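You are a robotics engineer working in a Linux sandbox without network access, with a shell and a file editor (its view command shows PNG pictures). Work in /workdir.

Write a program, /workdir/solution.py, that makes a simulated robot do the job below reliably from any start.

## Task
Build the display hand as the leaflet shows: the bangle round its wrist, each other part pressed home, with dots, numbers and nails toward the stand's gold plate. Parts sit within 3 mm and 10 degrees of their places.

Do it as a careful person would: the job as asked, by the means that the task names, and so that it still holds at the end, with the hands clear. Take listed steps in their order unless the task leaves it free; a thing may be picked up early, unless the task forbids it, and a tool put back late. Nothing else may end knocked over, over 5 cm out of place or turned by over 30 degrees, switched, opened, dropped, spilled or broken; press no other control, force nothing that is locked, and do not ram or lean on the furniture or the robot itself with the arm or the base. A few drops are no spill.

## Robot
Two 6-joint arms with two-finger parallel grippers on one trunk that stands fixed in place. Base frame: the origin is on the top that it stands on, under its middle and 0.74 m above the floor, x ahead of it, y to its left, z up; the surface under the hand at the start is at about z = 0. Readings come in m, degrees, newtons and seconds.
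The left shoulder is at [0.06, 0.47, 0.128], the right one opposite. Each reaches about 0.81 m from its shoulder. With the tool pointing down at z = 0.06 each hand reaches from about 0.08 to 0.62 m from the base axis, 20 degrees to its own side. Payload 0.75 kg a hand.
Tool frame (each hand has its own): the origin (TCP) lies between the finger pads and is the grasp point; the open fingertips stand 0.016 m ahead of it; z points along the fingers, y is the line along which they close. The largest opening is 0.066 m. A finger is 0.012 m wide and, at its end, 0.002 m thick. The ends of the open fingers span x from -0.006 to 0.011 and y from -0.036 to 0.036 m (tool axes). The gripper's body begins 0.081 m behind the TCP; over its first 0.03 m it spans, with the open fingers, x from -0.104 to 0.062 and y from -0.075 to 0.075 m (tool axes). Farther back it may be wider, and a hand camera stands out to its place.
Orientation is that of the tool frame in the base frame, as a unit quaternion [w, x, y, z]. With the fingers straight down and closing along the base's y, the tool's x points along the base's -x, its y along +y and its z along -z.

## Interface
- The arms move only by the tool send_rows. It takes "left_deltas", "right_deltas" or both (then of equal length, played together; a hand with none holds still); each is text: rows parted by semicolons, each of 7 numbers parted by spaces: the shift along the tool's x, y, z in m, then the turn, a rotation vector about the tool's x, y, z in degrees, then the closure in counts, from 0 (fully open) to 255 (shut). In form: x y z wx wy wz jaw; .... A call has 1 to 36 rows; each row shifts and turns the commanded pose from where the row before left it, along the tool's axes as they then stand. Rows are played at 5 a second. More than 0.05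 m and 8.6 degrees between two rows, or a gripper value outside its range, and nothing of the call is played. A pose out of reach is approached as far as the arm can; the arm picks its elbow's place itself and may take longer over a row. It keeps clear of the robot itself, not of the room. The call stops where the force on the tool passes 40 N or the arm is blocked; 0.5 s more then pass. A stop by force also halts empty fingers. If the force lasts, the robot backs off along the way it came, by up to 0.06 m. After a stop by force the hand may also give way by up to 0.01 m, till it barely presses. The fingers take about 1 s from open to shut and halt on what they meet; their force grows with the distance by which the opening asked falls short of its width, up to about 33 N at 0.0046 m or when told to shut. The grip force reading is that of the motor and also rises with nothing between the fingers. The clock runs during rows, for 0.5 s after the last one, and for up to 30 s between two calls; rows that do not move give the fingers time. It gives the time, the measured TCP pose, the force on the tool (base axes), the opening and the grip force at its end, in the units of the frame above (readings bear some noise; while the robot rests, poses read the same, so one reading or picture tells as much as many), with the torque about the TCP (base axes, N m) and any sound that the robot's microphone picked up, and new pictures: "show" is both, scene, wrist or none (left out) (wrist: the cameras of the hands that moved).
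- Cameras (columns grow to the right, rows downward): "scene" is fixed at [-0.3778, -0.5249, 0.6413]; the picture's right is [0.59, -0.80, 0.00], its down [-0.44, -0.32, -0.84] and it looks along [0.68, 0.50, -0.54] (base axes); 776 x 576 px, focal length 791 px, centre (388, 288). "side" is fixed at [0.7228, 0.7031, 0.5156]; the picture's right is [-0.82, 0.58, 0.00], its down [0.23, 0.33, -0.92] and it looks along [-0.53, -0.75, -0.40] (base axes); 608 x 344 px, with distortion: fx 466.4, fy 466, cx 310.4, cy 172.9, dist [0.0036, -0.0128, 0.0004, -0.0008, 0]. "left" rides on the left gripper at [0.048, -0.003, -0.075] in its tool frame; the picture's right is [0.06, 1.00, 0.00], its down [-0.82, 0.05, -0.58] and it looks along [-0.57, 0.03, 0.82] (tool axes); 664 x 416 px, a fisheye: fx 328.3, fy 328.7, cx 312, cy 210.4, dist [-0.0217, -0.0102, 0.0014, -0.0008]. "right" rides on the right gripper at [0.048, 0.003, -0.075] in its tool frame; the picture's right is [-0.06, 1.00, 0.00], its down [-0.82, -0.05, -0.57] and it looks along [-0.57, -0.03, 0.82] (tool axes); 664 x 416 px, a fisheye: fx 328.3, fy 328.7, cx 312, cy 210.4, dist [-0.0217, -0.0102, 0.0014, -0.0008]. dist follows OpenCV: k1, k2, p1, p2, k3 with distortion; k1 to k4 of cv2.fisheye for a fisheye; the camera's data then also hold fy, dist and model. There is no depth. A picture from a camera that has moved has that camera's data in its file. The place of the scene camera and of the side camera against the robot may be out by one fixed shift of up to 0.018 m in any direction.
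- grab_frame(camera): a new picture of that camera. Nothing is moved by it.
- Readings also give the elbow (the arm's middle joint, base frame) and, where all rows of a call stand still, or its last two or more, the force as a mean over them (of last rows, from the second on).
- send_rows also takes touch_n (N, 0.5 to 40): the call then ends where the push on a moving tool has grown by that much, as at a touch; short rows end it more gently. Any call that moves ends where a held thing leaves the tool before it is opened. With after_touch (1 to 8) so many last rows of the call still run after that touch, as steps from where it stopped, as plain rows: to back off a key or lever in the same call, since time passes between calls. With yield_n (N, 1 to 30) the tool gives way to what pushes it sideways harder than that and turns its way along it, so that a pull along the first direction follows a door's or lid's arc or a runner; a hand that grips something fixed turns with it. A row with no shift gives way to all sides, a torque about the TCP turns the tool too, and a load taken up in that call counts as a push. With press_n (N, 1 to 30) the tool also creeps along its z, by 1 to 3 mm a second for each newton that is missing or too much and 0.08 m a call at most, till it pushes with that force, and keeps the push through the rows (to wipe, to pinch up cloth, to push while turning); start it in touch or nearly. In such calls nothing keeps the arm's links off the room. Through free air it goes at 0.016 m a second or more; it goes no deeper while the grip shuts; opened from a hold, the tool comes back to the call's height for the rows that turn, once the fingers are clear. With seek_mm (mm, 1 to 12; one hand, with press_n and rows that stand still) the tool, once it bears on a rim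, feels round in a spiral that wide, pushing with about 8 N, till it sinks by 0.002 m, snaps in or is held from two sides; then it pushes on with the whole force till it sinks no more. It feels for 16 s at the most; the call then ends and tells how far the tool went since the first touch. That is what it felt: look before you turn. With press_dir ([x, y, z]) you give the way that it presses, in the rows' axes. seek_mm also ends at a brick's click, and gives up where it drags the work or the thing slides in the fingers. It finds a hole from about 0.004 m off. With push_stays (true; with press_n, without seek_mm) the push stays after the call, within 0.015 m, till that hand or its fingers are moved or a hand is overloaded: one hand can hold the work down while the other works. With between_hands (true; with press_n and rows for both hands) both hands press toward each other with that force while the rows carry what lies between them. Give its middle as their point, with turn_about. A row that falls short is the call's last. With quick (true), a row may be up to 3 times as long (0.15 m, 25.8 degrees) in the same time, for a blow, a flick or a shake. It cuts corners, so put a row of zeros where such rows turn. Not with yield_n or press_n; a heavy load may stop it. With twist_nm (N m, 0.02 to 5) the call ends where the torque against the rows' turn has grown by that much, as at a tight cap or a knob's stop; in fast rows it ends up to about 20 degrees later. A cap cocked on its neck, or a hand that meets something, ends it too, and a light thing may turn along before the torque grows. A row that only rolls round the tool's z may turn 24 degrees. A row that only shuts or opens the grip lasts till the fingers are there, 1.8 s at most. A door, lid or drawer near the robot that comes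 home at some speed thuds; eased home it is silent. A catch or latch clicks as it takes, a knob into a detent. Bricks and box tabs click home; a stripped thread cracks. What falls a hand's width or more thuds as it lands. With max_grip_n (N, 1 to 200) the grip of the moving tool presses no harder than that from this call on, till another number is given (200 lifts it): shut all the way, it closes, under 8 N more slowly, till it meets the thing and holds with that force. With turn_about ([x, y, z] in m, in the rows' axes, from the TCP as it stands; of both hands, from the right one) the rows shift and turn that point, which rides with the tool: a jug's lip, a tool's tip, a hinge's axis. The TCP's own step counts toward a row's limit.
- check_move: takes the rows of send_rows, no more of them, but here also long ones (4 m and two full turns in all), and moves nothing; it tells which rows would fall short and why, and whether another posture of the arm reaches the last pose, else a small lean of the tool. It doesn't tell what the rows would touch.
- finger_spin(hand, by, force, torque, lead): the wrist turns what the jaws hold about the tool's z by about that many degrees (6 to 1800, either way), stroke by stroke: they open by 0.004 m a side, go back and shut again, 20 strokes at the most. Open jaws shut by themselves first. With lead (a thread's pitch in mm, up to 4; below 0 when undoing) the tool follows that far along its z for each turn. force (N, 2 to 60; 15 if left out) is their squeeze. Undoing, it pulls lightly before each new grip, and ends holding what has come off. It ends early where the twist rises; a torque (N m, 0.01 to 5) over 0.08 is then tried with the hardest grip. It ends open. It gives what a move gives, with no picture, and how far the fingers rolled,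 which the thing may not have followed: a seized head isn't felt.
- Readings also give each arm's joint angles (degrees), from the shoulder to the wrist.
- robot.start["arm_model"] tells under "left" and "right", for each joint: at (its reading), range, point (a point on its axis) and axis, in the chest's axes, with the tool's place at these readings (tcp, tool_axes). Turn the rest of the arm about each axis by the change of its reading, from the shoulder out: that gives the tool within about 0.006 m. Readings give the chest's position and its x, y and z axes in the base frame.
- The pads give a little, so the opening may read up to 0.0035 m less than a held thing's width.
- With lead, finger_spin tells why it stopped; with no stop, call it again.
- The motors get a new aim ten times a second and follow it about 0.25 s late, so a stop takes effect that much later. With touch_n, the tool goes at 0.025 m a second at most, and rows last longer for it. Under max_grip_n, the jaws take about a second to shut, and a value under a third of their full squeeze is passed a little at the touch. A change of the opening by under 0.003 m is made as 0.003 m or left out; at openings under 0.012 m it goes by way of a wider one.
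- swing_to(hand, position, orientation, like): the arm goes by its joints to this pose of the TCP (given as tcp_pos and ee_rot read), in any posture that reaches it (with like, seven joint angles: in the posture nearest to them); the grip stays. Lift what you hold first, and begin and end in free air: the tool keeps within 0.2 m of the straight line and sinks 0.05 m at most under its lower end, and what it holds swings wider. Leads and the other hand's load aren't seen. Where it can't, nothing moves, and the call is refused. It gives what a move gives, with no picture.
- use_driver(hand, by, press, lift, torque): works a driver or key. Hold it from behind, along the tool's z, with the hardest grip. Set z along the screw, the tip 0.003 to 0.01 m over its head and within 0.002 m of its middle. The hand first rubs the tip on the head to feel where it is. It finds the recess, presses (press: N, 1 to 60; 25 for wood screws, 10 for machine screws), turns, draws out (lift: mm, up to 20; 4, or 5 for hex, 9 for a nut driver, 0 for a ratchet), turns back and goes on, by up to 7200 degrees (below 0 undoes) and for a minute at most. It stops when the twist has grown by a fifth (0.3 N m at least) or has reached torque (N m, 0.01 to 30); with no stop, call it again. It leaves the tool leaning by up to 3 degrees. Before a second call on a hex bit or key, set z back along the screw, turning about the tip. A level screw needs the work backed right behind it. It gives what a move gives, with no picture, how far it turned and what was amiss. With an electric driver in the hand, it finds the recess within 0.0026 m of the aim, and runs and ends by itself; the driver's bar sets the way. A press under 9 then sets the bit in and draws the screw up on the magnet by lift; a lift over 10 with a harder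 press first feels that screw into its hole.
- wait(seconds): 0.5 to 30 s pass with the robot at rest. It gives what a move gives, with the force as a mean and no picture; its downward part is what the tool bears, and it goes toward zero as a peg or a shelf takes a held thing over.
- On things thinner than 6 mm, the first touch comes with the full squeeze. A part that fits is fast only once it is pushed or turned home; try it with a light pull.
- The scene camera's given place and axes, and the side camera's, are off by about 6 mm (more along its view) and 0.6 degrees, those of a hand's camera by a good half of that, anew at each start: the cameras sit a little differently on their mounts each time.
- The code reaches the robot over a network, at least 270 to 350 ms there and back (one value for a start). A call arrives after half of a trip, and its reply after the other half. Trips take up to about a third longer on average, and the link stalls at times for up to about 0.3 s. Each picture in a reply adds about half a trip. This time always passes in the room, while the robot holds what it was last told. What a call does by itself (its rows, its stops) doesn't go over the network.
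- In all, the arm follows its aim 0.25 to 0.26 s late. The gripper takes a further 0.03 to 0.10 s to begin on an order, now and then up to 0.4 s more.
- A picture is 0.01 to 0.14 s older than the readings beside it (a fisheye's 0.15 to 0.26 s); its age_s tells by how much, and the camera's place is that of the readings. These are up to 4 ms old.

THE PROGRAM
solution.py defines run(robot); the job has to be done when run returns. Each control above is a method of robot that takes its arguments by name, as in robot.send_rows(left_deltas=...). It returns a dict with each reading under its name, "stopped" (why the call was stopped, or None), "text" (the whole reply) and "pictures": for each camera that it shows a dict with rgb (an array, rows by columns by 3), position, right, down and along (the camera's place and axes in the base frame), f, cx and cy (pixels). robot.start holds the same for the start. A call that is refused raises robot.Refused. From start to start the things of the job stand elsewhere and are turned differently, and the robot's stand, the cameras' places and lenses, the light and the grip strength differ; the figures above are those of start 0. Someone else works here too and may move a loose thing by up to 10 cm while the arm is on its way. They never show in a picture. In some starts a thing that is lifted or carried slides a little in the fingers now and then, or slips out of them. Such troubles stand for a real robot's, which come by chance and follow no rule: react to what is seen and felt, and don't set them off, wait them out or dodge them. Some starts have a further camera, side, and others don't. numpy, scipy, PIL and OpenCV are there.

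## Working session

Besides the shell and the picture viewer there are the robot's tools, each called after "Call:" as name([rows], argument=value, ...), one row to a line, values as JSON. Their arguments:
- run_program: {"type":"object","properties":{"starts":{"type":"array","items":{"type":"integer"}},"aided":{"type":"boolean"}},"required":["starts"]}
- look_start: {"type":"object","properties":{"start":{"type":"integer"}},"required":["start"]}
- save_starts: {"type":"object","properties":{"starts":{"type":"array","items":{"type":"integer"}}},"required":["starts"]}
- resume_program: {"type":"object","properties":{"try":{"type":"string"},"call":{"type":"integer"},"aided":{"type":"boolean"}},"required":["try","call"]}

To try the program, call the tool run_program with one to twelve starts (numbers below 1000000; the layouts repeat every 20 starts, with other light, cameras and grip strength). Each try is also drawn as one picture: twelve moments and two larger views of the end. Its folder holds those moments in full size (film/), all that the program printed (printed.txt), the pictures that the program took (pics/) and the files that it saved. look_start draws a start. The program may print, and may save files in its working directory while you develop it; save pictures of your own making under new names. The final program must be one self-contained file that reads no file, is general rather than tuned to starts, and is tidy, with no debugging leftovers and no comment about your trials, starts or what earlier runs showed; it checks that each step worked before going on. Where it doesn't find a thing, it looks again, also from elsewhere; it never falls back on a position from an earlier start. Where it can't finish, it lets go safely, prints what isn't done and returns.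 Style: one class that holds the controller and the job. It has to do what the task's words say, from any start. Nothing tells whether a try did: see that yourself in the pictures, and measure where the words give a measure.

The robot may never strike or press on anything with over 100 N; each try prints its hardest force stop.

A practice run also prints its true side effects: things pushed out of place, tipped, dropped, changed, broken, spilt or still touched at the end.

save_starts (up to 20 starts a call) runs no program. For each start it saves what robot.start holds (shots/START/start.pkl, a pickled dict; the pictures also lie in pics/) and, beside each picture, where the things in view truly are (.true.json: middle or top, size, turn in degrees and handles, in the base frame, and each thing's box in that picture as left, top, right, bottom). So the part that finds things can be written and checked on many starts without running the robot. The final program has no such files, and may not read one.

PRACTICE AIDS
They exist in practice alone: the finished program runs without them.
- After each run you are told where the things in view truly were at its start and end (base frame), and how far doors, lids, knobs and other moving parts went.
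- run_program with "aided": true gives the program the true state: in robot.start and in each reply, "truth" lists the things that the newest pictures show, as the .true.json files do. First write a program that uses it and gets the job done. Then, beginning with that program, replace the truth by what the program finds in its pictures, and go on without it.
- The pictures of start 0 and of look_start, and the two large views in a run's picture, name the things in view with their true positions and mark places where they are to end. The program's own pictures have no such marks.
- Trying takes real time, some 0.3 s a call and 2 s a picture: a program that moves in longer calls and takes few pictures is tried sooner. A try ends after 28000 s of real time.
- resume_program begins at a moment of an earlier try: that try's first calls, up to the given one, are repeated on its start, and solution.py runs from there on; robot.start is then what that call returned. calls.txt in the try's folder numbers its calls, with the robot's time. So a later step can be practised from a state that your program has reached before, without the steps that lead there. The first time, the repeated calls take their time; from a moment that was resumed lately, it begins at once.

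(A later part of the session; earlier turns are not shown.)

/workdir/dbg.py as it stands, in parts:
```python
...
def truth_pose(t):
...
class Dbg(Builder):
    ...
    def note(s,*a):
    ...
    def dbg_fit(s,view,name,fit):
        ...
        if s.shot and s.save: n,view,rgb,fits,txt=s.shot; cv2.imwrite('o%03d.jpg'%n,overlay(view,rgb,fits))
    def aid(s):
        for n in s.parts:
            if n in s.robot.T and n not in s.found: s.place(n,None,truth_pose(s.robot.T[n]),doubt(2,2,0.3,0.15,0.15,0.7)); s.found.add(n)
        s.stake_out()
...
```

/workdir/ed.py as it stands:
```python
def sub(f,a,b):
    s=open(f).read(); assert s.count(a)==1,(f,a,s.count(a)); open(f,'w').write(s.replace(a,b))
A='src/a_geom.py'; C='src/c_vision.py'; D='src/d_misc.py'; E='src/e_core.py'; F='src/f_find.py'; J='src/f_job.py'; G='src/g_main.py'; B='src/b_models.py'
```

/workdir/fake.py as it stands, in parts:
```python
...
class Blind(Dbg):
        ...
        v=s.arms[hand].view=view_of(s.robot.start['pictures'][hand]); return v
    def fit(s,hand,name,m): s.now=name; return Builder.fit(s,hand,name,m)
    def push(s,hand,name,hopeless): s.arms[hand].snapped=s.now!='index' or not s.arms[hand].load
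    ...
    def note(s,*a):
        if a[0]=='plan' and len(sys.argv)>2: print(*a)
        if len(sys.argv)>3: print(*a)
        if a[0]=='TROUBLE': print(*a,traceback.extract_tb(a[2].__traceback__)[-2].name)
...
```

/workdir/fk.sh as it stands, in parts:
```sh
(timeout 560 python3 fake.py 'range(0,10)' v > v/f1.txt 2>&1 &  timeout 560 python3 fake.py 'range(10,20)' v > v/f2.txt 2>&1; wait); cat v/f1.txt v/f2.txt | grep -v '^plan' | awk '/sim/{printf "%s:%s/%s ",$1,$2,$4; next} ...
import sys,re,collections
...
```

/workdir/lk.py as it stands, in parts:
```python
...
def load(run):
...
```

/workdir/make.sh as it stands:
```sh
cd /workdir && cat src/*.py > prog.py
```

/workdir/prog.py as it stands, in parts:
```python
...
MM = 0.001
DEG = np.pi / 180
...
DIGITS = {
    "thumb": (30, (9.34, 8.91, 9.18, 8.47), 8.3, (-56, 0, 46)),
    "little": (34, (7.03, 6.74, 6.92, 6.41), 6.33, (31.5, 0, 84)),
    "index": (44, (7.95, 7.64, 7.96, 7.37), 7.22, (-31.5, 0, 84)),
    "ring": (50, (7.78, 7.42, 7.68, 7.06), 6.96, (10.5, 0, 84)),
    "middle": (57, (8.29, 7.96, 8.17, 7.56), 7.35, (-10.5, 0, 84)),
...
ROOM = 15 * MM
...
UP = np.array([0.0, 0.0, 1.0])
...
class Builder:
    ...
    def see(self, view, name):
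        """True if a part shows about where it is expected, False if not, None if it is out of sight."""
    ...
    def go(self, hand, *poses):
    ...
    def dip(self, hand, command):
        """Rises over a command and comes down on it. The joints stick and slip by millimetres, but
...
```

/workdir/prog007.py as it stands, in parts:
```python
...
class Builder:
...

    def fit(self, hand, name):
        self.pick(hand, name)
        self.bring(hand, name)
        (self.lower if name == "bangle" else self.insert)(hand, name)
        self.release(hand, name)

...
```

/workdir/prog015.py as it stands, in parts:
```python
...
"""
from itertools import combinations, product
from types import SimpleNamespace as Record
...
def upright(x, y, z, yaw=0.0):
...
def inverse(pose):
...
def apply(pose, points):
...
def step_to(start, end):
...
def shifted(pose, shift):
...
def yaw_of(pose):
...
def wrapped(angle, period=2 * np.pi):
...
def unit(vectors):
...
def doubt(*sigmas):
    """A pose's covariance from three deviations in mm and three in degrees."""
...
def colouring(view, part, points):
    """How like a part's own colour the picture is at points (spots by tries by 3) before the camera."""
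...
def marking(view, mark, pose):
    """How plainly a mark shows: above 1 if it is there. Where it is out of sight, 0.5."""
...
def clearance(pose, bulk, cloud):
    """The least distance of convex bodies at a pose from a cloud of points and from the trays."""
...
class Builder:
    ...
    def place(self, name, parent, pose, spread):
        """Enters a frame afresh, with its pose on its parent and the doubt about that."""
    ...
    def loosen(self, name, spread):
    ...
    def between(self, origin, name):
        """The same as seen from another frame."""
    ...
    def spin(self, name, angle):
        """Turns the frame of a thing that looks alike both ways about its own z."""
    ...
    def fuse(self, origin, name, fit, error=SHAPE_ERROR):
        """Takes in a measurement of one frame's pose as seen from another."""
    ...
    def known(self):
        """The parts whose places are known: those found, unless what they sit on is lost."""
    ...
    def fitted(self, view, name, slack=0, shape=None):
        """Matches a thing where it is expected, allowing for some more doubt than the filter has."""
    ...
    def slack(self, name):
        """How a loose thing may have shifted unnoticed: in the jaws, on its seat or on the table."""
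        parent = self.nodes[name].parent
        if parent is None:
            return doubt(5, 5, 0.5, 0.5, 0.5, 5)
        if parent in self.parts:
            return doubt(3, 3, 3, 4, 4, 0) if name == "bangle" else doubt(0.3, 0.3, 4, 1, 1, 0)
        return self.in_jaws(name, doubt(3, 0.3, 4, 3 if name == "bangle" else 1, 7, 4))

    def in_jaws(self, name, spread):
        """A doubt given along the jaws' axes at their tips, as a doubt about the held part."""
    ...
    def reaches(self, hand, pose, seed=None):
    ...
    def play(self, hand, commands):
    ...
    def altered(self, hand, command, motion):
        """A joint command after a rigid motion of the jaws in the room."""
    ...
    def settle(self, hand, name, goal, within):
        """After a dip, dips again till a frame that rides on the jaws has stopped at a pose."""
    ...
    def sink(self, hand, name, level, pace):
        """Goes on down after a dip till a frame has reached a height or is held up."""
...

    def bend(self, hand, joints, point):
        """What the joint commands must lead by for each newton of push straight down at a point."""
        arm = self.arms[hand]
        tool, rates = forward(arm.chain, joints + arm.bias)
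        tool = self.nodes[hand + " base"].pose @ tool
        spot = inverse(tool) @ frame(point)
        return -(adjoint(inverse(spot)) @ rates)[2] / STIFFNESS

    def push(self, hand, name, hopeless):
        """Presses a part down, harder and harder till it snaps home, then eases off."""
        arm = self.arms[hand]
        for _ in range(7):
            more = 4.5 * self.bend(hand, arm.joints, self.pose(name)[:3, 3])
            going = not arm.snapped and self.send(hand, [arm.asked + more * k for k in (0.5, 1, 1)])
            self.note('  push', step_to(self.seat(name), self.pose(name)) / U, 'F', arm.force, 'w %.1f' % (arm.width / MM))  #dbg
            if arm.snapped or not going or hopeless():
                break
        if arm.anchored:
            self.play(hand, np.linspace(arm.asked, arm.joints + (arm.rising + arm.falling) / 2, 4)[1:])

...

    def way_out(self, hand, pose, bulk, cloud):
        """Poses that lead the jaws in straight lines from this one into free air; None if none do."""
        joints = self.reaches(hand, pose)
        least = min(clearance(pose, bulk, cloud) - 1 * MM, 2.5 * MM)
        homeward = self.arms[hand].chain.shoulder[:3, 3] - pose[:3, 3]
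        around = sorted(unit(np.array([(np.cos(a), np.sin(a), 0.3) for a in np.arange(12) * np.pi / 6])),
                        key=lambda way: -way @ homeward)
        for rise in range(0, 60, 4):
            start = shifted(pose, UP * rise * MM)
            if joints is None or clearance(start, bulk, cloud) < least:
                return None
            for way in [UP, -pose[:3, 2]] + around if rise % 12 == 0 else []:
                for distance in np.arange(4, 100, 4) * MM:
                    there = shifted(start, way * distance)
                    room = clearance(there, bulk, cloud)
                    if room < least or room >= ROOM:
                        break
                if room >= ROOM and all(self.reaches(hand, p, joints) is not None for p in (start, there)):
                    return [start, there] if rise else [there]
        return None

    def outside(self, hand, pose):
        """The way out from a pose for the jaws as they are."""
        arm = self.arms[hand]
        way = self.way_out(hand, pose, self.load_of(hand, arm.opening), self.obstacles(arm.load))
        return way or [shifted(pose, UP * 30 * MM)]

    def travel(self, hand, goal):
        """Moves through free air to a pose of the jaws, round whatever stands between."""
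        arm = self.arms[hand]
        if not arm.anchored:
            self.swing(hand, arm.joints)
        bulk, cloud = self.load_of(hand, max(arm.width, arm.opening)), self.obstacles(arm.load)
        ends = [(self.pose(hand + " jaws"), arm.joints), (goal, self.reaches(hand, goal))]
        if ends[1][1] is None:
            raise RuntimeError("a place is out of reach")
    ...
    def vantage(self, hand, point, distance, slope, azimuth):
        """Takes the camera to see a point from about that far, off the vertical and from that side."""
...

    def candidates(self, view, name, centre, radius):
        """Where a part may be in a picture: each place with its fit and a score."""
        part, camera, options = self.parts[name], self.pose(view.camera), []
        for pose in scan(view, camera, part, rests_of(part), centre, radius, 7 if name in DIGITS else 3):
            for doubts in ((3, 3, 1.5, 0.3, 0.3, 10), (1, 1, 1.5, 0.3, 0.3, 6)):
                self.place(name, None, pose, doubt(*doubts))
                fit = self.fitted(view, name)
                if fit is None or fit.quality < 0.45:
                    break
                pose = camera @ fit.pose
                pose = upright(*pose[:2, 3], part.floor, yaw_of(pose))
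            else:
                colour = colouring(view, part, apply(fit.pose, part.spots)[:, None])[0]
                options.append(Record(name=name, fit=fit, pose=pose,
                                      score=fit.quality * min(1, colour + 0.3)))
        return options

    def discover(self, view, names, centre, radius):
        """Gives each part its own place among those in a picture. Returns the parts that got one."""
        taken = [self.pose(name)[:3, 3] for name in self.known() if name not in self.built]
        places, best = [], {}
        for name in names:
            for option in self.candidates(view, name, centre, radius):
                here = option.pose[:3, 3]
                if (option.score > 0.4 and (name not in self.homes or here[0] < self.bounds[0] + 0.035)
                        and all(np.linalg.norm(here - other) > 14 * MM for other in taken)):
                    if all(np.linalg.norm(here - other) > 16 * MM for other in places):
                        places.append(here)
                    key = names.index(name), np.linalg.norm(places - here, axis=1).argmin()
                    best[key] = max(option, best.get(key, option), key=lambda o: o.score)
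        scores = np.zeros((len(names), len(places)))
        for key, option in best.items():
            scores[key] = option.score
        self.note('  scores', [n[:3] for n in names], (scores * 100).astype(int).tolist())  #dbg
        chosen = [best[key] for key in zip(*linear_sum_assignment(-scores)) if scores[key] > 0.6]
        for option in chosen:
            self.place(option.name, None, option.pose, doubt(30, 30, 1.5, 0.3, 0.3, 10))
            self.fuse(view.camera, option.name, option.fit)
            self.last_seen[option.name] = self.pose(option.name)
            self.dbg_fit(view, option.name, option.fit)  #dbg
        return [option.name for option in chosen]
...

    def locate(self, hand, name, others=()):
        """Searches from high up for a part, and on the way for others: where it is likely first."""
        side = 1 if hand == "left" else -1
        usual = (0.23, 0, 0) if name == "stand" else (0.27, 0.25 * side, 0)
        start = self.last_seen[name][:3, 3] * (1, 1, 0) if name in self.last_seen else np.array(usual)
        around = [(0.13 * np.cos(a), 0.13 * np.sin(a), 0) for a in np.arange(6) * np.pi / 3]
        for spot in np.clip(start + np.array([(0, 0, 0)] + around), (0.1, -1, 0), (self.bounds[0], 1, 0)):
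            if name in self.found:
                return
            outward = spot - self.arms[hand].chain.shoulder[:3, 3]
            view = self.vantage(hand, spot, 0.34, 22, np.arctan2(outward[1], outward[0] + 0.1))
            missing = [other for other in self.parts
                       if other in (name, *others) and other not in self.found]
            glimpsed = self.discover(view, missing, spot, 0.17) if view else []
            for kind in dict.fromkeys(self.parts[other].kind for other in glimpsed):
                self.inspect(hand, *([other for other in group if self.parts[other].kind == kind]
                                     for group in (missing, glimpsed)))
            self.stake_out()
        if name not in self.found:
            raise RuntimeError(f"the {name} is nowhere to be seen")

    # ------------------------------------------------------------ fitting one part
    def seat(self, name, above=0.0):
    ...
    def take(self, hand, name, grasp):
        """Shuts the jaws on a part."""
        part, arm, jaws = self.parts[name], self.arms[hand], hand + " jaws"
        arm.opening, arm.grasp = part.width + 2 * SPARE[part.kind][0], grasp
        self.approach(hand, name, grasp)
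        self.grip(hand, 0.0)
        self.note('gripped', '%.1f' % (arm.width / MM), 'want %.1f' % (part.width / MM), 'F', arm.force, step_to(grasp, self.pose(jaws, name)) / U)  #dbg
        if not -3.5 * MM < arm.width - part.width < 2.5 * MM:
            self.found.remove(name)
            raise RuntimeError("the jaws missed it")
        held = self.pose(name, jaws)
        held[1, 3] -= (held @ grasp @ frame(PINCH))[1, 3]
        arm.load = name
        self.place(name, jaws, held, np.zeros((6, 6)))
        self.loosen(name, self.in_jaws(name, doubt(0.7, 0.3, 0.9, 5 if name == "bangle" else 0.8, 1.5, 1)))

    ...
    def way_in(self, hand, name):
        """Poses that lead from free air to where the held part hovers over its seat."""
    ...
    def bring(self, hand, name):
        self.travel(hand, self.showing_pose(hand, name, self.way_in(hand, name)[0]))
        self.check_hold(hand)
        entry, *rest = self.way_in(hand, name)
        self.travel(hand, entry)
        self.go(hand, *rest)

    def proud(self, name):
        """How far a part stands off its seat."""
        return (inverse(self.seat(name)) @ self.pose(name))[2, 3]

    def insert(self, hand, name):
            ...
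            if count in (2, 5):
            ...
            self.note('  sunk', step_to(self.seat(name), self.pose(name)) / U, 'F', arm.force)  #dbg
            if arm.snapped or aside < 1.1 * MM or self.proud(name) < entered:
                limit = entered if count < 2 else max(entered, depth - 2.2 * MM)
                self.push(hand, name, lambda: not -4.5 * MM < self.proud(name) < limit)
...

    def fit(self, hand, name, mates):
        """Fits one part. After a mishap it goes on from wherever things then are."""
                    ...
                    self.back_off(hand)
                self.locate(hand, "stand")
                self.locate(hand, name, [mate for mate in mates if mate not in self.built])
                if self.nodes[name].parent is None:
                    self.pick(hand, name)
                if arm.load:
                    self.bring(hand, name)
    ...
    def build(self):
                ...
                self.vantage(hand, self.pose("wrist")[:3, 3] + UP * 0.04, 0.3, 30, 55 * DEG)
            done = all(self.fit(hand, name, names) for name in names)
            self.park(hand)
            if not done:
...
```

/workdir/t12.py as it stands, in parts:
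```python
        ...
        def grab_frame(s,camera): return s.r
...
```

```bash
cd /workdir && rm -rf src_old && cp -r src src_old && cat > e1.py <<'E'
from ed import *
# ---- finding
s=open(F).read()
a=s.index('    def candidates('); b=s.index('    def locate(')
s=s[:a]+'''    def candidates(self, view, name, centre, radius):
        """Where a part may be in a picture: each place with its fit and a score."""
        part, camera, options = self.parts[name], self.pose(view.camera), []
        level = (4, 4, 4) if name in self.homes else (1.5, 0.3, 0.3)
        for pose in scan(view, camera, part, rests_of(part), centre, radius, 7 if name in DIGITS else 3):
            for aside, turn in ((3, 10), (1, 6)):
                self.place(name, None, pose, doubt(aside, aside, *level, turn))
                fit = self.fitted(view, name)
                if fit is None or fit.quality < 0.45:
                    break
                pose = camera @ fit.pose
                if name not in self.homes:
                    pose = upright(*pose[:2, 3], part.floor, yaw_of(pose))
            else:
                colour = colouring(view, part, apply(fit.pose, part.spots)[:, None])[0]
                options.append(Record(name=name, fit=fit, pose=pose, spread=doubt(30, 30, *level, 10),
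                                      score=fit.quality * min(1, colour + 0.3)))
        return options

    def discover(self, view, names, centre, radius):
        """Gives each part its own place among those in a picture. Returns the parts that got one."""
        taken = [self.pose(name)[:3, 3] for name in self.known() if name not in self.built]
        places, best = [], {}
        for name in names:
            for option in self.candidates(view, name, centre, radius):
                here = option.pose[:3, 3]
                if (option.score > 0.4 and (name not in self.homes or here[0] < self.bounds[0] + 0.035)
                        and all(np.linalg.norm(here - other) > 14 * MM for other in taken)):
                    if all(np.linalg.norm(here - other) > 16 * MM for other in places):
                        places.append(here)
                    key = names.index(name), np.linalg.norm(places - here, axis=1).argmin()
                    best[key] = max(option, best.get(key, option), key=lambda o: o.score)
        scores = np.zeros((len(names), len(places)))
        for key, option in best.items():
            scores[key] = option.score
        self.note('  scores', [n[:3] for n in names], (scores * 100).astype(int).tolist())  #dbg
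        pairs = [key for key in zip(*linear_sum_assignment(-scores)) if scores[key] > 0.6]
        chosen = [best[key] for key in pairs
                  if len(pairs) == len(names) or scores[key] == scores[:, key[1]].max()]
        for option in chosen:
            self.place(option.name, None, option.pose, option.spread)
            self.fuse(view.camera, option.name, option.fit)
            self.last_seen[option.name] = self.pose(option.name)
            self.dbg_fit(view, option.name, option.fit)  #dbg
        return [option.name for option in chosen]

    def line_up(self, view, names):
        """Small parts that were set out in a row all face across it, which tells their turn best.
        Returns the parts in groups that face alike."""
        kind = self.parts[names[0]].kind
        mates = np.array(names + [name for name in self.known()
                                  if self.parts[name].kind == kind and self.nodes[name].parent is None])
        spots = np.array([self.pose(name)[:2, 3] for name in mates])
        row = max([np.abs((spots - a) @ (unit(b - a)[::-1] * (1, -1))) < 2.5 * MM
                   for a, b in combinations(spots, 2)], key=np.sum, default=[])
        if np.sum(row) < 3:
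            return [[name] for name in names]
        along = np.linalg.svd(spots[row] - spots[row].mean(0))[2][0]
        votes = sum(self.pose(name)[:2, 0] * (1 if name in names else 5) for name in mates[row])
        yaw, lined = np.arctan2(*(along * np.sign(along @ votes))[::-1]), []
        for name in mates[row]:
            turn = wrapped(yaw - yaw_of(self.pose(name)))
            self.note('  row', name, '%.0f' % (turn / DEG))  #dbg
            if name not in self.homes or abs(wrapped(turn, np.pi)) < 25 * DEG:
                self.spin(name, turn)
                self.loosen(name, doubt(1, 1, 0, 0, 0, 40))
                self.fuse(view.camera, name, Record(at=self.pose(name, view.camera), pull=np.zeros(6),
                                                    info=np.diag([0, 0, 0, 0, 0, 1 / DEG ** 2])))
                self.see(view, name)
                lined += [name] * (name in names)
        return [lined] * bool(lined) + [[name] for name in names if name not in lined]

    def turn_to_front(self, view, names):
        """Settles by their marks which way round parts stand that face alike. False if none show."""
        if self.parts[names[0]].mark is None:
            return True
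        front, back = (np.mean([
            marking(view, self.parts[name].mark, self.pose(name, view.camera) @ upright(0, 0, 0, turn))
            for name in names]) for turn in (0, np.pi))
        self.note('  marks', names, '%.1f %.1f' % (front, back))  #dbg
        for name in names if back > front else []:
            self.spin(name, np.pi)
        return max(front, back) > max(1, 1.5 * min(front, back))

    def inspect(self, hand, names, glimpsed):
        """Looks at parts of one kind from near by, from side to side till all have shown their fronts."""
        centre = np.mean([self.last_seen[name][:3, 3] for name in glimpsed], 0)
        outward = centre - (self.arms[hand].chain.shoulder[:3, 3] if names == ["stand"] else 0)
        azimuth = np.arctan2(outward[1], outward[0]) / (1 if names == ["stand"] else 3)
        for turn in (0, 50, -50, 100, -100):
            view = self.vantage(hand, centre + UP * 20 * MM, 0.22, 42, azimuth + turn * DEG)
            missing = [name for name in names if name not in self.found]
            seen = self.discover(view, missing, centre, 0.11) if view else []
            for group in self.line_up(view, seen) if seen else []:
                if self.turn_to_front(view, group):
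                    self.found.update(map(str, group))
            if len(self.found & set(names)) >= len(glimpsed):
                return

'''+s[b:]
open(F,'w').write(s)
sub(F,'''        if name not in self.found:
            raise RuntimeError(f"the {name} is nowhere to be seen")
''','''        return name in self.found
''')
sub(F,'''            if name in self.found:
                return
            outward''','''            if name in self.found:
                break
            outward''')
# ---- held slack
sub(E,'''        return self.in_jaws(name, doubt(3, 0.3, 4, 3 if name == "bangle" else 1, 7, 4))''',
'''        if self.parts[name].kind in ("finger", "nail"):
            return doubt(0.5, 0.5, 5, 1.5, 1.5, 1.5)
        return self.in_jaws(name, doubt(3, 0.3, 4, 3 if name == "bangle" else 1, 7, 4))''')
sub(E,'for _ in range(7):\n            more','for _ in range(9):\n            more')
sub(E,'''    def bend(self''','''    def twist(self, hand, name):
        """Turns a part that is held up at the mouth of its seat a little each way, till it sinks."""
        arm, start = self.arms[hand], self.pose(name)
        axis = upright(*start[:3, 3])
        for step in (3, 3, -9, -3, -3, 18, -9):
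            motion = axis @ upright(0, 0, 0, step * DEG) @ inverse(axis)
            self.play(hand, np.linspace(arm.asked, self.altered(hand, arm.asked, motion), 2 + abs(step) // 4)[1:])
            self.note('  twist', step, step_to(self.seat(name), self.pose(name)) / U, 'F', arm.force)  #dbg
            if arm.snapped or self.pose(name)[2, 3] < start[2, 3] - 1.3 * MM:
                return

    def bend(self''')
# ---- job
sub(J,'''        entry, *rest = self.way_in(hand, name)
        self.travel(hand, entry)
        self.go(hand, *rest)
''','''        self.thread(hand, self.way_in(hand, name))

    def thread(self, hand, way):
        """Follows a way in. Where it ends in a long drop, the jaws are lined up above that first."""
        self.travel(hand, way[0])
        drop = way[-2][2, 3] - way[-1][2, 3] > 20 * MM and np.hypot(*(way[-2] - way[-1])[:2, 3]) < MM
        self.go(hand, *way[:len(way) - drop])
        if drop:
            self.dip(hand, self.arms[hand].asked)
            self.settle(hand, hand + " jaws", way[-2], 1.2 * MM)
            self.sink(hand, hand + " jaws", way[-1][2, 3], 8 * MM)
            if self.pose(hand + " jaws")[2, 3] > way[-1][2, 3] + 8 * MM:
                raise RuntimeError("something is in the way")
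''')
sub(J,'''            if arm.snapped or aside < 1.1 * MM or self.proud(name) < entered:
''','''            if not arm.snapped and aside < 1.1 * MM and abs(self.proud(name) - depth) < 3.7 * MM:
                self.dbg_truth(hand, name)  #dbg
                self.twist(hand, name)
                self.dbg_truth(hand, name)  #dbg
            if arm.snapped or aside < 1.1 * MM or self.proud(name) < entered:
''')
sub(J,'''        held = self.pose(name, jaws)
        held[1, 3] -=''','''        held, rates = self.between(jaws, name)
        unsure = np.diag([0, 0, 0, 0, 0, rates[5] @ self.cov @ rates[5]])
        held[1, 3] -=''')
sub(J,'self.place(name, jaws, held, np.zeros((6, 6)))','self.place(name, jaws, held, unsure)')
sub(G,'''                self.locate(hand, "stand")
                self.locate(hand, name, [mate for mate in mates if mate not in self.built])
''','''                for needed in ("stand", name):
                    if not self.locate(hand, needed):
                        raise RuntimeError(f"the {needed} is nowhere to be seen")
''')
sub(G,'def fit(self, hand, name, mates):','def fit(self, hand, name):')
sub(G,'''            done = all(self.fit(hand, name, names) for name in names)
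''','''            self.locate(hand, "stand")
            for name in names:
                self.locate(hand, name, names)
            done = all(self.fit(hand, name) for name in names)
''')
sub('fake.py','def fit(s,hand,name,m): s.now=name; return Builder.fit(s,hand,name,m)','def fit(s,hand,name): s.now=name; return Builder.fit(s,hand,name)')
sub('dbg.py','''    def aid(s):''','''    def dbg_truth(s,hand,name,grab=True):
        if 'truth' not in s.robot.start or not name or s.parts[name].kind not in('nail','finger'): return
        if grab: s.robot.grab_frame(camera=hand)
        T=s.robot.T; h=s.parts[name].host; e=step_to(s.seat(name),s.pose(name))/U
        if name in T and h in T:
            t=step_to(truth_pose(T[h])@s.parts[name].seat,truth_pose(T[name]))/U
            s.note('  TRUTH est',e,'true',t[[0,1,2,5]],'tilt',T[name].get('tilt'),T[h].get('tilt'),'estyaw-true %.1f %.1f'%tuple(wrapped(yaw_of(s.pose(n))-T[n]['yaw']*DEG)/DEG for n in(name,h)))
    def check_hold(s,hand):
        Builder.check_hold(s,hand); s.dbg_truth(hand,s.arms[hand].load,False)
    def aid(s):''')
E
python3 e1.py && sh make.sh && python3 - <<'E'
import json
t=json.load(open('/workdir/shots/0/pics/000_scene.true.json'))
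print([x for x in t['things'] if 'nail' in x['name']][0])
E
grep -h 'plan.*nail' runs/015_start30[1-46]/notes.txt runs/015_start31[01]/notes.txt | sed 's/.*plan //' | awk '{print}' | cut -c1-120 | head -40
```

```text
{'name': 'red nail tip', 'centre': [0.172, -0.215, 0.021], 'size': [0.017, 0.019, 0.034], 'yaw': -84.0, 'tilt': 0, 'foot_top_z': [0.004, 0.038], 'box': [461, 441, 477, 465]}
thumb nail cost 1.24 risk 0.0 0.0 spin 0.0 at [-0.6  0.  23.1] z [-0.1  0.  -1. ] y [-0. -1.  0.] q [60.8 38.  43.9 -0.9
little nail cost 0.80 risk 0.0 0.0 spin 0.0 at [-1.9 -0.5 23. ] z [-0. -0. -1.] y [ 0.3 -1.   0. ] q [ 65.7  26.   56.  
index nail cost 1.82 risk 0.0 0.0 spin 0.0 at [-0.6 -0.2 23.1] z [-0.1 -0.  -1. ] y [ 0.3 -1.   0. ] q [ 62.1  34.3  40.
ring nail cost 0.73 risk 0.0 0.0 spin 0.0 at [-0.5 -0.3 23.1] z [-0.1 -0.1 -1. ] y [ 0.5 -0.9  0. ] q [64.8 24.8 55.   1
middle nail cost 0.97 risk 0.0 0.0 spin 0.0 at [-0.6 -0.2 23.1] z [-0.1 -0.  -1. ] y [ 0.3 -1.   0. ] q [ 63.6  30.   45
thumb nail cost 0.93 risk 0.0 0.0 spin 0.0 at [-2.  0. 23.] z [-0.  0. -1.] y [-0. -1.  0.] q [ 85.7  25.1  65.8  -0.6  
little nail cost 1.47 risk 0.0 0.0 spin 0.0 at [-1.9  0.5 23. ] z [-0.  0. -1.] y [-0.3 -1.   0. ] q [ 76.   27.7  53.6 
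index nail cost 2.08 risk 0.0 0.0 spin 0.0 at [-1.9  0.5 23. ] z [-0.  0. -1.] y [-0.3 -1.   0. ] q [ 83.   26.3  53.9  
ring nail cost 0.89 risk 0.0 0.0 spin 0.0 at [ 1.7  1.  23. ] z [ 0.  0. -1.] y [-0.5  0.9  0. ] q [ 77.6  27.9  50.1  -
middle nail cost 0.84 risk 0.0 0.0 spin 0.0 at [ 1.9  0.5 23. ] z [ 0.  0. -1.] y [-0.3  1.   0. ] q [ 80.1  27.7  49.  
middle nail cost 0.83 risk 0.0 0.0 spin 0.0 at [ 1.9  0.5 23. ] z [ 0.  0. -1.] y [-0.3  1.   0. ] q [ 80.2  27.5  49.3 
thumb nail cost 0.83 risk 0.0 0.0 spin 0.0 at [ 2.  0. 23.] z [ 0.  0. -1.] y [0. 1. 0.] q [76.8 20.6 72.1  1.8 89.3 71.
little nail cost 1.03 risk 0.0 0.0 spin 0.0 at [ 1.9  0.5 23. ] z [ 0.  0. -1.] y [-0.3  1.   0. ] q [ 67.4  28.3  51.9 
index nail cost 1.50 risk 0.0 0.0 spin 0.0 at [ 1.9  0.5 23. ] z [ 0.  0. -1.] y [-0.3  1.   0. ] q [ 74.1  22.7  59.   
ring nail cost 0.70 risk 0.0 0.0 spin 0.0 at [ 1.7  1.  23. ] z [ 0.  0. -1.] y [-0.5  0.9  0. ] q [ 69.7  26.9  51.1   
middle nail cost 0.76 risk 0.0 0.0 spin 0.0 at [ 1.9  0.5 23. ] z [ 0.  0. -1.] y [-0.3  1.   0. ] q [ 71.8  25.   52.8 
thumb nail cost 0.69 risk 0.0 0.0 spin 0.0 at [ 2.  0. 23.] z [ 0.  0. -1.] y [0. 1. 0.] q [ 63.   27.   62.2  -0.   91.
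little nail cost 2.53 risk 0.0 0.0 spin 0.0 at [-2.3  0.  22.9] z [ 0.3  0.  -0.9] y [0. 1. 0.] q [ 63.7  32.3  47.4   7
index nail cost 0.70 risk 0.0 0.0 spin 0.0 at [ 0.6 -0.2 23.1] z [ 0.1 -0.  -1. ] y [0.3 1.  0. ] q [63.7 28.9 49.2  0.9
ring nail cost 1.74 risk 0.0 0.0 spin 0.0 at [-0.7  0.2 23.1] z [ 0.2 -0.1 -1. ] y [0.3 1.  0. ] q [65.1 34.1 39.8  1.5 
ring nail cost 1.70 risk 0.0 0.0 spin 0.0 at [-0.7  0.2 23.1] z [ 0.2 -0.1 -1. ] y [0.3 1.  0. ] q [65.1 33.9 40.   1.6 
thumb nail cost 1.05 risk 0.0 0.0 spin 0.0 at [-0.6  0.  23.1] z [-0.1  0.  -1. ] y [-0. -1.  0.] q [ 67.6  37.2  45.8  
little nail cost 0.98 risk 0.0 0.0 spin 0.0 at [-1.9  0.5 23. ] z [-0.  0. -1.] y [-0.3 -1.   0. ] q [ 63.9  23.3  60.7 
index nail cost 2.05 risk 0.0 0.0 spin 0.0 at [-0.6  0.2 23.1] z [-0.1  0.  -1. ] y [-0.3 -1.   0. ] q [ 66.8  32.3  44.
ring nail cost 0.73 risk 0.0 0.0 spin 0.0 at [-1.7  1.  23. ] z [-0.  0. -1.] y [-0.5 -0.9  0. ] q [ 65.1  28.6  49.   -
middle nail cost 0.72 risk 0.0 0.0 spin 0.0 at [-0.6  0.2 23.1] z [-0.1  0.  -1. ] y [-0.3 -1.   0. ] q [ 65.7  27.6  49
thumb nail cost 0.74 risk 0.0 0.0 spin 0.0 at [ 2.  0. 23.] z [ 0.  0. -1.] y [0. 1. 0.] q [66.7 26.4 63.9 -3.7 92.1 40.
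little nail cost 2.14 risk 0.0 0.0 spin 0.0 at [-0.7 -0.2 23.1] z [ 0.2  0.1 -1. ] y [-0.3  1.   0. ] q [62.9 36.1 40.3 
index nail cost 1.16 risk 0.0 0.0 spin 0.0 at [ 0.6  0.2 23.1] z [ 0.1  0.  -1. ] y [-0.3  1.   0. ] q [66.2 27.4 52.4 -
ring nail cost 1.17 risk 0.0 0.0 spin 0.0 at [-0.6 -0.4 23.1] z [ 0.2  0.1 -1. ] y [-0.5  0.9  0. ] q [63.2 30.3 47.  -5
middle nail cost 1.05 risk 0.0 0.0 spin 0.0 at [-0.6 -0.4 23.1] z [ 0.2  0.1 -1. ] y [-0.5  0.9  0. ] q [64.5 26.1 52.6 
thumb nail cost 0.57 risk 0.0 0.0 spin 0.0 at [ 0.6  0.  23.1] z [ 0.1  0.  -1. ] y [0. 1. 0.] q [57.5 10.4 87.5  1.9 77
little nail cost 0.76 risk 0.0 0.0 spin 0.0 at [ 0.6 -0.2 23.1] z [ 0.1 -0.  -1. ] y [0.3 1.  0. ] q [58.6 29.8 49.9  0.
little nail cost 0.72 risk 0.0 0.0 spin 0.0 at [ 0.6  0.  23.1] z [ 0.1  0.  -1. ] y [0. 1. 0.] q [58.1 29.3 50.6  1.9 9
index nail cost 0.82 risk 0.0 0.0 spin 0.0 at [ 2.  0. 23.] z [ 0.  0. -1.] y [0. 1. 0.] q [57.8 19.8 63.7  1.4 98.  -6.
```

```bash
cd /workdir && sh fk.sh && cp prog.py prog016.py
```

```text
0:13/857 1:13/793 TROUBLE middle a move leads out of reach dip
TROUBLE middle a move leads out of reach dip
TROUBLE middle a move leads out of reach dip
TROUBLE middle a move leads out of reach dip
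TROUBLE middle a move leads out of reach dip
TROUBLE middle a move leads out of reach dip
2:7/512 3:13/817 TROUBLE middle a move leads out of reach dip
TROUBLE middle a move leads out of reach dip
TROUBLE middle a move leads out of reach dip
TROUBLE middle a move leads out of reach dip
TROUBLE middle a move leads out of reach dip
TROUBLE middle a move leads out of reach dip
4:7/547 TROUBLE bangle the jaws do not get to it take
TROUBLE ring a move leads out of reach dip
TROUBLE ring a move leads out of reach dip
TROUBLE ring a move leads out of reach dip
TROUBLE ring a move leads out of reach dip
TROUBLE ring a move leads out of reach dip
TROUBLE ring a move leads out of reach dip
5:6/527 6:13/763 TROUBLE bangle the jaws do not get to it take
TROUBLE ring a move leads out of reach dip
TROUBLE ring a move leads out of reach dip
TROUBLE ring a move leads out of reach dip
TROUBLE ring a move leads out of reach dip
TROUBLE ring a move leads out of reach dip
TROUBLE ring a move leads out of reach dip
7:6/489 8:13/806 TROUBLE thumb a move leads out of reach dip
TROUBLE ring a move leads out of reach dip
TROUBLE ring a move leads out of reach dip
TROUBLE ring a move leads out of reach dip
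TROUBLE ring a move leads out of reach dip
TROUBLE ring a move leads out of reach dip
TROUBLE ring a move leads out of reach dip
9:6/515 TROUBLE middle nail a move leads out of reach dip
TROUBLE middle nail a move leads out of reach dip
TROUBLE middle nail a move leads out of reach dip
TROUBLE middle nail a move leads out of reach dip
TROUBLE middle nail a move leads out of reach dip
TROUBLE middle nail a move leads out of reach dip
10:12/828 TROUBLE ring a move leads out of reach dip
TROUBLE ring a move leads out of reach dip
TROUBLE ring a move leads out of reach dip
11:13/919 TROUBLE little nail a move leads out of reach dip
TROUBLE index nail a move leads out of reach dip
TROUBLE index nail a move leads out of reach dip
TROUBLE index nail a move leads out of reach dip
TROUBLE index nail a move leads out of reach dip
TROUBLE index nail a move leads out of reach dip
TROUBLE index nail a move leads out of reach dip
12:10/651 13:13/873 TROUBLE thumb nail a move leads out of reach dip
TROUBLE thumb nail a move leads out of reach dip
TROUBLE thumb nail a move leads out of reach dip
TROUBLE thumb nail a move leads out of reach dip
TROUBLE thumb nail a move leads out of reach dip
TROUBLE thumb nail a move leads out of reach dip
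14:8/575 15:13/880 TROUBLE middle a move leads out of reach dip
TROUBLE middle a move leads out of reach dip
TROUBLE middle a move leads out of reach dip
TROUBLE middle a move leads out of reach dip
TROUBLE middle a move leads out of reach dip
TROUBLE middle a move leads out of reach dip
16:7/521 TROUBLE ring a move leads out of reach dip
TROUBLE thumb nail a move leads out of reach dip
TROUBLE thumb nail a move leads out of reach dip
TROUBLE thumb nail a move leads out of reach dip
TROUBLE thumb nail a move leads out of reach dip
TROUBLE thumb nail a move leads out of reach dip
TROUBLE thumb nail a move leads out of reach dip
17:8/542 18:13/830 19:13/747 

wrist 0.9/2.9 r0.0; bangle 0.9/2.9 r0.1; palm 0.9/4.6 r0.0; thumb 0.8/4.3 r0.0; little 0.7/2.9 r0.0; index 0.7/1.6 r0.0; ring 0.7/2.0 r0.0; middle 0.7/5.7 r0.0; thumb nail 0.9/5.0 r0.0; little nail 1.1/9.6 r0.0; index nail 1.8/7.8 r0.2; ring nail 0.8/1.5 r0.0; middle nail 0.8/1.5 r0.0
```

```bash
cd /workdir && cat > e2.py <<'E'
from ed import *
s=open(J).read()
a=s.index('        self.thread(hand, self.way_in(hand, name))'); b=s.index('    def proud(')
s=s[:a]+'''        way = self.way_in(hand, name)
        self.note('  way', [(p[:3, 3] - way[-1][:3, 3]) / MM for p in way[:-1]])  #dbg
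        self.travel(hand, way[0])
        self.go(hand, *way)

'''+s[b:]
open(J,'w').write(s)
s=open(E).read()
a=s.index('    def way_out('); b=s.index('    def outside(')
s=s[:a]+'''    def way_out(self, hand, pose, bulk, cloud):
        """Poses that lead the jaws in straight lines from this one into free air; None if none do.
        Straight up is best, but a deep slot is rather left sideways."""
        joints = self.reaches(hand, pose)
        if joints is None:
            return None
        least = min(clearance(pose, bulk, cloud) - 1 * MM, 2.5 * MM)
        homeward = self.arms[hand].chain.shoulder[:3, 3] - pose[:3, 3]
        around = sorted(unit(np.array([(np.cos(a), np.sin(a), 0.3) for a in np.arange(24) * np.pi / 12])),
                        key=lambda way: -way @ homeward)

        def run(start, way, longest, floor):
            for distance in np.arange(4, longest + 1, 4) * MM:
                there = shifted(start, way * distance)
                room = clearance(there, bulk, cloud)
                if room < floor:
                    return None
                if room >= ROOM:
                    return there if self.reaches(hand, there, joints) is not None else None

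        there = run(pose, UP, 48, least)
        if there is not None:
            return [there]
        starts = list(takewhile(
            lambda start: clearance(start, bulk, cloud) >= least and self.reaches(hand, start, joints) is not None,
            (shifted(pose, UP * rise * MM) for rise in range(0, 60, 4))))
        for start in starts[3::3] + starts[:1]:
            for floor in (clearance(start, bulk, cloud) - 0.5 * MM, least):
                for way in around + [UP, -pose[:3, 2]]:
                    there = run(start, way, 96, floor)
                    if there is not None:
                        return [start, there]
        return None

'''+s[b:]
open(E,'w').write(s)
sub(A,'from itertools import combinations, product','from itertools import combinations, product, takewhile')
sub(E,'''        if self.parts[name].kind in ("finger", "nail"):
            return doubt(0.5, 0.5, 5, 1.5, 1.5, 1.5)
        return self.in_jaws(name, doubt(3, 0.3, 4, 3 if name == "bangle" else 1, 7, 4))''',
'''        if self.parts[name].kind == "nail":
            return doubt(0.5, 0.5, 5, 1.5, 1.5, 1.5)
        if self.parts[name].kind == "finger":
            return doubt(0, 0, 5, 0, 0, 1.5) + self.in_jaws(name, doubt(0.5, 0.3, 0, 1, 4, 0))
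        return self.in_jaws(name, doubt(3, 0.3, 4, 3 if name == "bangle" else 1, 7, 4))''')
sub('fake.py',"        if a[0]=='plan' and len(sys.argv)>2: print(*a)","        if a[0]=='plan' and len(sys.argv)>2: print(*a)\n        if a[0]=='  way' and len(sys.argv)>2: print('plan_way',s.now,*[v.round().astype(int).tolist() for v in a[1]])")
E
python3 e2.py && sh make.sh && sed -i "s/grep -h '^plan' /grep -h '^plan ' /" fk.sh && sh fk.sh | uniq && grep -h plan_way v/f1.txt | head -39 | cut -c10- | paste - - - 
```

```text
0:13/707 1:13/721 2:13/697 3:13/689 4:13/810 TROUBLE bangle the jaws do not get to it take
5:13/837 6:13/656 TROUBLE bangle the jaws do not get to it take
7:13/779 8:13/666 9:13/806 10:13/710 11:13/759 12:13/673 13:13/743 14:13/709 15:13/745 16:13/728 17:13/674 18:13/717 19:13/681 

wrist 0.9/2.9 r0.0; bangle 0.9/2.9 r0.1; palm 0.9/4.6 r0.0; thumb 0.8/4.3 r0.0; little 0.7/2.9 r0.0; index 0.7/1.6 r0.0; ring 0.7/2.0 r0.0; middle 0.7/5.7 r0.0; thumb nail 0.9/5.0 r0.0; little nail 1.1/11.3 r0.0; index nail 1.9/7.8 r0.2; ring nail 0.9/6.2 r0.0; middle nail 0.8/6.7 r0.0
wrist [0, 0, 12]	bangle [0, 0, 4]	palm [0, 0, 12]
thumb [0, 0, 48]	little [0, 0, 12]	index [0, 0, 12]
ring [0, -23, 19] [0, 0, 12]	middle [-8, -30, 21] [0, 0, 12]	thumb nail [0, -38, 23] [0, 0, 12]
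little nail [0, 0, 28]	index nail [0, 0, 24]	ring nail [0, 0, 24]
middle nail [0, 0, 32]	wrist [0, 0, 12]	bangle [0, 0, 4]
palm [0, 0, 12]	thumb [0, 0, 48]	little [0, 0, 12]
index [0, 0, 12]	ring [6, -22, 19] [0, 0, 12]	middle [7, -26, 20] [0, 0, 12]
thumb nail [17, -30, 22] [0, 0, 12]	little nail [0, 0, 28]	index nail [0, 0, 24]
ring nail [0, 0, 16]	middle nail [0, 0, 32]	wrist [0, 0, 12]
bangle [0, 0, 4]	palm [0, 0, 12]	thumb [0, 0, 48]
little [0, 0, 12]	index [0, 0, 12]	ring [-5, -19, 18] [0, 0, 12]
middle [-8, -30, 21] [0, 0, 12]	thumb nail [-8, -30, 21] [0, 0, 12]	little nail [0, 0, 28]
index nail [0, 0, 24]	ring nail [0, 0, 24]	middle nail [0, 0, 32]
```

```bash
cd /workdir && python3 fake.py '[5]' v v 2>&1 | sed -n '/= bangle 0/,/= palm/p' | cut -c1-170 | head -36; python3 notes.py 15_305 'bangle 0' 1 | head -20; grep -h 'plan bangle' runs/01[45]*/notes.txt runs/00[789]*/notes.txt | sed 's/.*spin/spin/' | cut -c1-130
```

```text
===== bangle 0
plan bangle cost 0.61 risk 0.0 0.0 spin 4.7 at [-0.6 38.3 20.1] z [-0.1 -0.3 -0.9] y [-0.  -0.9  0.3] q [ 77.8  20.3  89.8 -18.8  57.5 -15.9]
plan bangle cost 0.61 risk 0.0 0.0 spin 4.7 at [-0.6 38.3 20.1] z [-0.1 -0.3 -0.9] y [-0.  -0.9  0.3] q [ 77.8  20.3  89.8 -18.8  57.5 -15.9]
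  miss left jaws [-1.  -1.6  0.1] [ 0.   0.  -0.3]
  miss left jaws [ 0.2 -1.1  0.3] [-0.2 -0.  -0.3]
  miss left jaws [ 0.7 -1.3  0.6] [-0.3 -0.1 -0.2]
  miss left jaws [ 1.2 -1.8  0.9] [-0.6 -0.2 -0.3]
  miss left jaws [ 0.1 -0.4  0.1] [-0.6 -0.2 -0.3]
  at [-1.5 -3.  -0.9 -0.   0.1 -0.4] q [ 54.7  11.  121.  -17.1  63.4  67.8]
TROUBLE bangle the jaws do not get to it
TROUBLE bangle the jaws do not get to it take
===== bangle 1
plan bangle cost 0.71 risk 0.0 0.0 spin 5.8 at [-0.6 38.3 20.1] z [-0.1 -0.3 -0.9] y [-0.  -0.9  0.3] q [ 77.8  20.3  89.8 -18.8  57.5 -15.9]
plan bangle cost 0.71 risk 0.0 0.0 spin 5.8 at [-0.6 38.3 20.1] z [-0.1 -0.3 -0.9] y [-0.  -0.9  0.3] q [ 77.8  20.3  89.8 -18.8  57.5 -15.9]
  miss left jaws [-0.8 -1.4 -0.1] [ 0.1  0.  -0.4]
  miss left jaws [ 0.1 -1.1  0.3] [-0.1 -0.1 -0.4]
  miss left jaws [ 0.6 -1.3  0.6] [-0.3 -0.1 -0.3]
  miss left jaws [ 0.9 -1.9  1. ] [-0.6 -0.2 -0.3]
  miss left jaws [ 0.2 -0.4  0.1] [-0.6 -0.2 -0.2]
  at [-2.6 -2.2 -0.4  0.   0.1 -0.4] q [ 60.9   4.2 130.8 -24.6  54.3  50.2]
gripped 8.7 want 8.7 F [0 0 0] [-2.6 -2.2 -0.4  0.   0.1 -0.4]
plan_way bangle [0, 0, 4]
  way [array([0., 0., 4.])]
  miss bangle [-2.3 -1.8  0.6] [-0.  -0.  -0.3]
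  miss bangle [-0.1 -1.3  1.1] [-0.3 -0.1 -0.4]
  miss bangle [-0.2 -0.1  0.1] [-0.2 -0.  -0.4]
  miss bangle [-0.3  0.7 -0.3] [-0.  -0.  -0.3]
  sunk [-0.2 -0.4  0.7  0.  -0.   0.4] F [0 0 0]
seated bangle [0. 0. 0. 0. 0. 0.] False
  bangle at [0. 4. 0. 0. 0. 0.]
  miss left jaws [-2.1 -2.4  1.3] [-0.1 -0.1 -0.4]
  miss left jaws [ 0.2 -1.6  1.3] [-0.3 -0.2 -0.3]
  miss left jaws [-0.  -0.2  0.1] [-0.3 -0.2 -0.3]
  at [ 0.7 -0.7 -0.6 -0.1 -0.1 -0.4] q [ 67.4  35.9  73.    0.1  71.2 146.6]
  bangle at [0. 0. 0. 0. 0. 0.]
===== palm 0
52 ===== bangle 0
52 plan bangle cost 0.64 risk 0.0 0.0 spin 1.6 at [-0.6 38.3 20.1] z [-0.1 -0.3 -0.9] y [-0. -0.9 0.3] q [77.7 20.4 89.3 -19.1 58.
[54] look ban 0.91/291/0.5 pal 0.81/65/0.2
56 miss left jaws [-1. -0.5 -0.5] [0.2 -0.1 -0.3]
57 miss left jaws [-0. -0.1 0.1] [0.2 -0.1 -0.2]
59 at [0.1 0.3 -0.9 0. 0.3 -0.1] q [53.7 11.3 120.1 -16.8 65.2 66.5]
60 gripped 7.2 want 8.7 F [0.6 -1. 2.5] [0.1 -0.4 -1.3 -0.1 -0.1 -0.1]
[62] look ban 0.91/274/14.4 pal 0.77/28/0.2
63 TROUBLE bangle it slipped out of the jaws
spin 4.71238898038469 at [ -0.6 -38.3  20.1] z [-0.1  0.3 -0.9] y [-0.  -0.9 -0.3] q [80.6 17.4 93.9 -6.6 44.9 86.6]
spin 1.5707963267948966 at [-0.6 38.3 20.1] z [-0.1 -0.3 -0.9] y [-0.  -0.9  0.3] q [ 77.8  20.4  89.2 -19.   58.6 -19.4]
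spin 3.141592653589793 at [-0.6 38.3 20.1] z [-0.1 -0.3 -0.9] y [-0.  -0.9  0.3] q [ 74.4  31.6  71.3 -23.2  82.6  30.9]
spin 3.665191429188092 at [-0.6 38.3 20.1] z [-0.1 -0.3 -0.9] y [-0.  -0.9  0.3] q [ 74.4  31.7  71.1 -23.1  82.7  30.9]
spin 0.0 at [-0.6 38.3 20.1] z [-0.1 -0.3 -0.9] y [-0.  -0.9  0.3] q [ 74.4  31.8  71.1 -23.2  82.7  31. ]
spin 0.0 at [-0.6 38.3 20.1] z [-0.1 -0.3 -0.9] y [-0.  -0.9  0.3] q [ 74.4  31.8  71.  -23.1  82.8  31. ]
spin 0.0 at [-0.6 38.3 20.1] z [-0.1 -0.3 -0.9] y [-0.  -0.9  0.3] q [ 74.4  31.8  71.  -23.2  82.8  31. ]
spin 0.0 at [-0.6 38.3 20.1] z [-0.1 -0.3 -0.9] y [-0.  -0.9  0.3] q [ 74.4  31.8  71.  -23.2  82.8  31. ]
spin 0.5235987755982988 at [  0.6 -38.3  20.1] z [ 0.1  0.3 -0.9] y [0.  0.9 0.3] q [ 70.4  10.5 104.4  -1.2  44.3 -77.2]
spin 4.7 at [ -0.6 -38.3  20.1] z [-0.1  0.3 -0.9] y [-0.  -0.9 -0.3] q [80.6 17.3 94.  -6.7 44.8 86.6]
spin 4.7 at [ -0.6 -38.3  20.1] z [-0.1  0.3 -0.9] y [-0.  -0.9 -0.3] q [ 70.   17.8  94.7 -11.9  49.2  91.5]
spin 1.6 at [ 0.6 38.3 20.1] z [ 0.1 -0.3 -0.9] y [ 0.   0.9 -0.3] q [ 77.4   7.  109.3   1.9  41.4  72.9]
spin 1.6 at [ 0.6 38.3 20.1] z [ 0.1 -0.3 -0.9] y [ 0.   0.9 -0.3] q [72.3 13.9 99.8 -2.7 47.4 78.9]
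spin 1.6 at [-2.  38.3 20. ] z [-0.  -0.3 -0.9] y [-0.  -0.9  0.3] q [ 75.6  23.8  84.2 -20.   66.2 -11.7]
spin 1.6 at [-0.6 38.3 20.1] z [-0.1 -0.3 -0.9] y [-0.  -0.9  0.3] q [ 77.7  20.4  89.3 -19.1  58.4 -19.6]
spin 2.1 at [-0.6 38.3 20.1] z [-0.1 -0.3 -0.9] y [-0.  -0.9  0.3] q [ 77.8  21.1  88.2 -19.1  59.7 -19.1]
spin 1.0 at [-0.7 38.3 20.1] z [ 0.2 -0.3 -0.9] y [ 0.   0.9 -0.3] q [ 54.   41.4  54.5  25.   83.9 -27.4]
spin 1.6 at [-0.6 38.3 20.1] z [-0.1 -0.3 -0.9] y [-0.  -0.9  0.3] q [ 76.5  14.1  99.  -12.6  52.6 -31.7]
spin 1.6 at [ 0.6 38.3 20.1] z [ 0.1 -0.3 -0.9] y [ 0.   0.9 -0.3] q [68.6 20.9 88.5 13.  54.4 39.3]
spin 3.1 at [-0.6 38.3 20.1] z [-0.1 -0.3 -0.9] y [-0.  -0.9  0.3] q [ 74.4  31.6  71.5 -23.2  82.4  30.9]
spin 2.1 at [-2.  38.3 20. ] z [-0.  -0.3 -0.9] y [-0.  -0.9  0.3] q [ 73.5  36.1  63.4 -20.6  90.9  28.6]
spin 1.6 at [ 0.6 38.3 20.1] z [ 0.1 -0.3 -0.9] y [ 0.   0.9 -0.3] q [ 66.8  19.2  91.8 -12.3  51.2  95.4]
spin 3.7 at [-0.6 38.3 20.1] z [-0.1 -0.3 -0.9] y [-0.  -0.9  0.3] q [ 69.9  29.   75.6 -10.1  57.9 -42.3]
spin 1.5707963267948966 at [ -0.6 -38.3  20.1] z [-0.1  0.3 -0.9] y [-0.  -0.9 -0.3] q [80.6 17.4 93.8 -6.7 45.  86.7]
spin 1.5707963267948966 at [ -0.6 -38.3  20.1] z [-0.1  0.3 -0.9] y [-0.  -0.9 -0.3] q [80.5 17.4 94.  -6.6 44.9 86.6]
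spin 1.5707963267948966 at [ -0.6 -38.3  20.1] z [-0.1  0.3 -0.9] y [-0.  -0.9 -0.3] q [80.5 17.3 94.1 -6.7 44.8 86.6]
spin 1.5707963267948966 at [ -0.6 -38.3  20.1] z [-0.1  0.3 -0.9] y [-0.  -0.9 -0.3] q [80.2 17.1 94.4 -6.4 44.5 86.4]
spin 1.5707963267948966 at [ -0.6 -38.3  20.1] z [-0.1  0.3 -0.9] y [-0.  -0.9 -0.3] q [80.1 17.2 94.3 -6.1 44.7 85.7]
spin 0.0 at [-0.6 38.3 20.1] z [-0.1 -0.3 -0.9] y [-0.  -0.9  0.3] q [ 77.8  20.4  89.3 -19.   58.6 -19.3]
spin 0.0 at [ 0.6 38.3 20.1] z [ 0.1 -0.3 -0.9] y [ 0.   0.9 -0.3] q [  72.6   39.4   57.4  -18.    98.2 -152.8]
spin 0.0 at [-2.  38.3 20. ] z [-0.  -0.3 -0.9] y [-0.  -0.9  0.3] q [ 73.4  36.4  62.9 -20.5  91.2  28.6]
spin 3.141592653589793 at [  0.6 -38.3  20.1] z [ 0.1  0.3 -0.9] y [0.  0.9 0.3] q [ 70.4  10.6 104.4  -1.2  44.3 -77.2]
```

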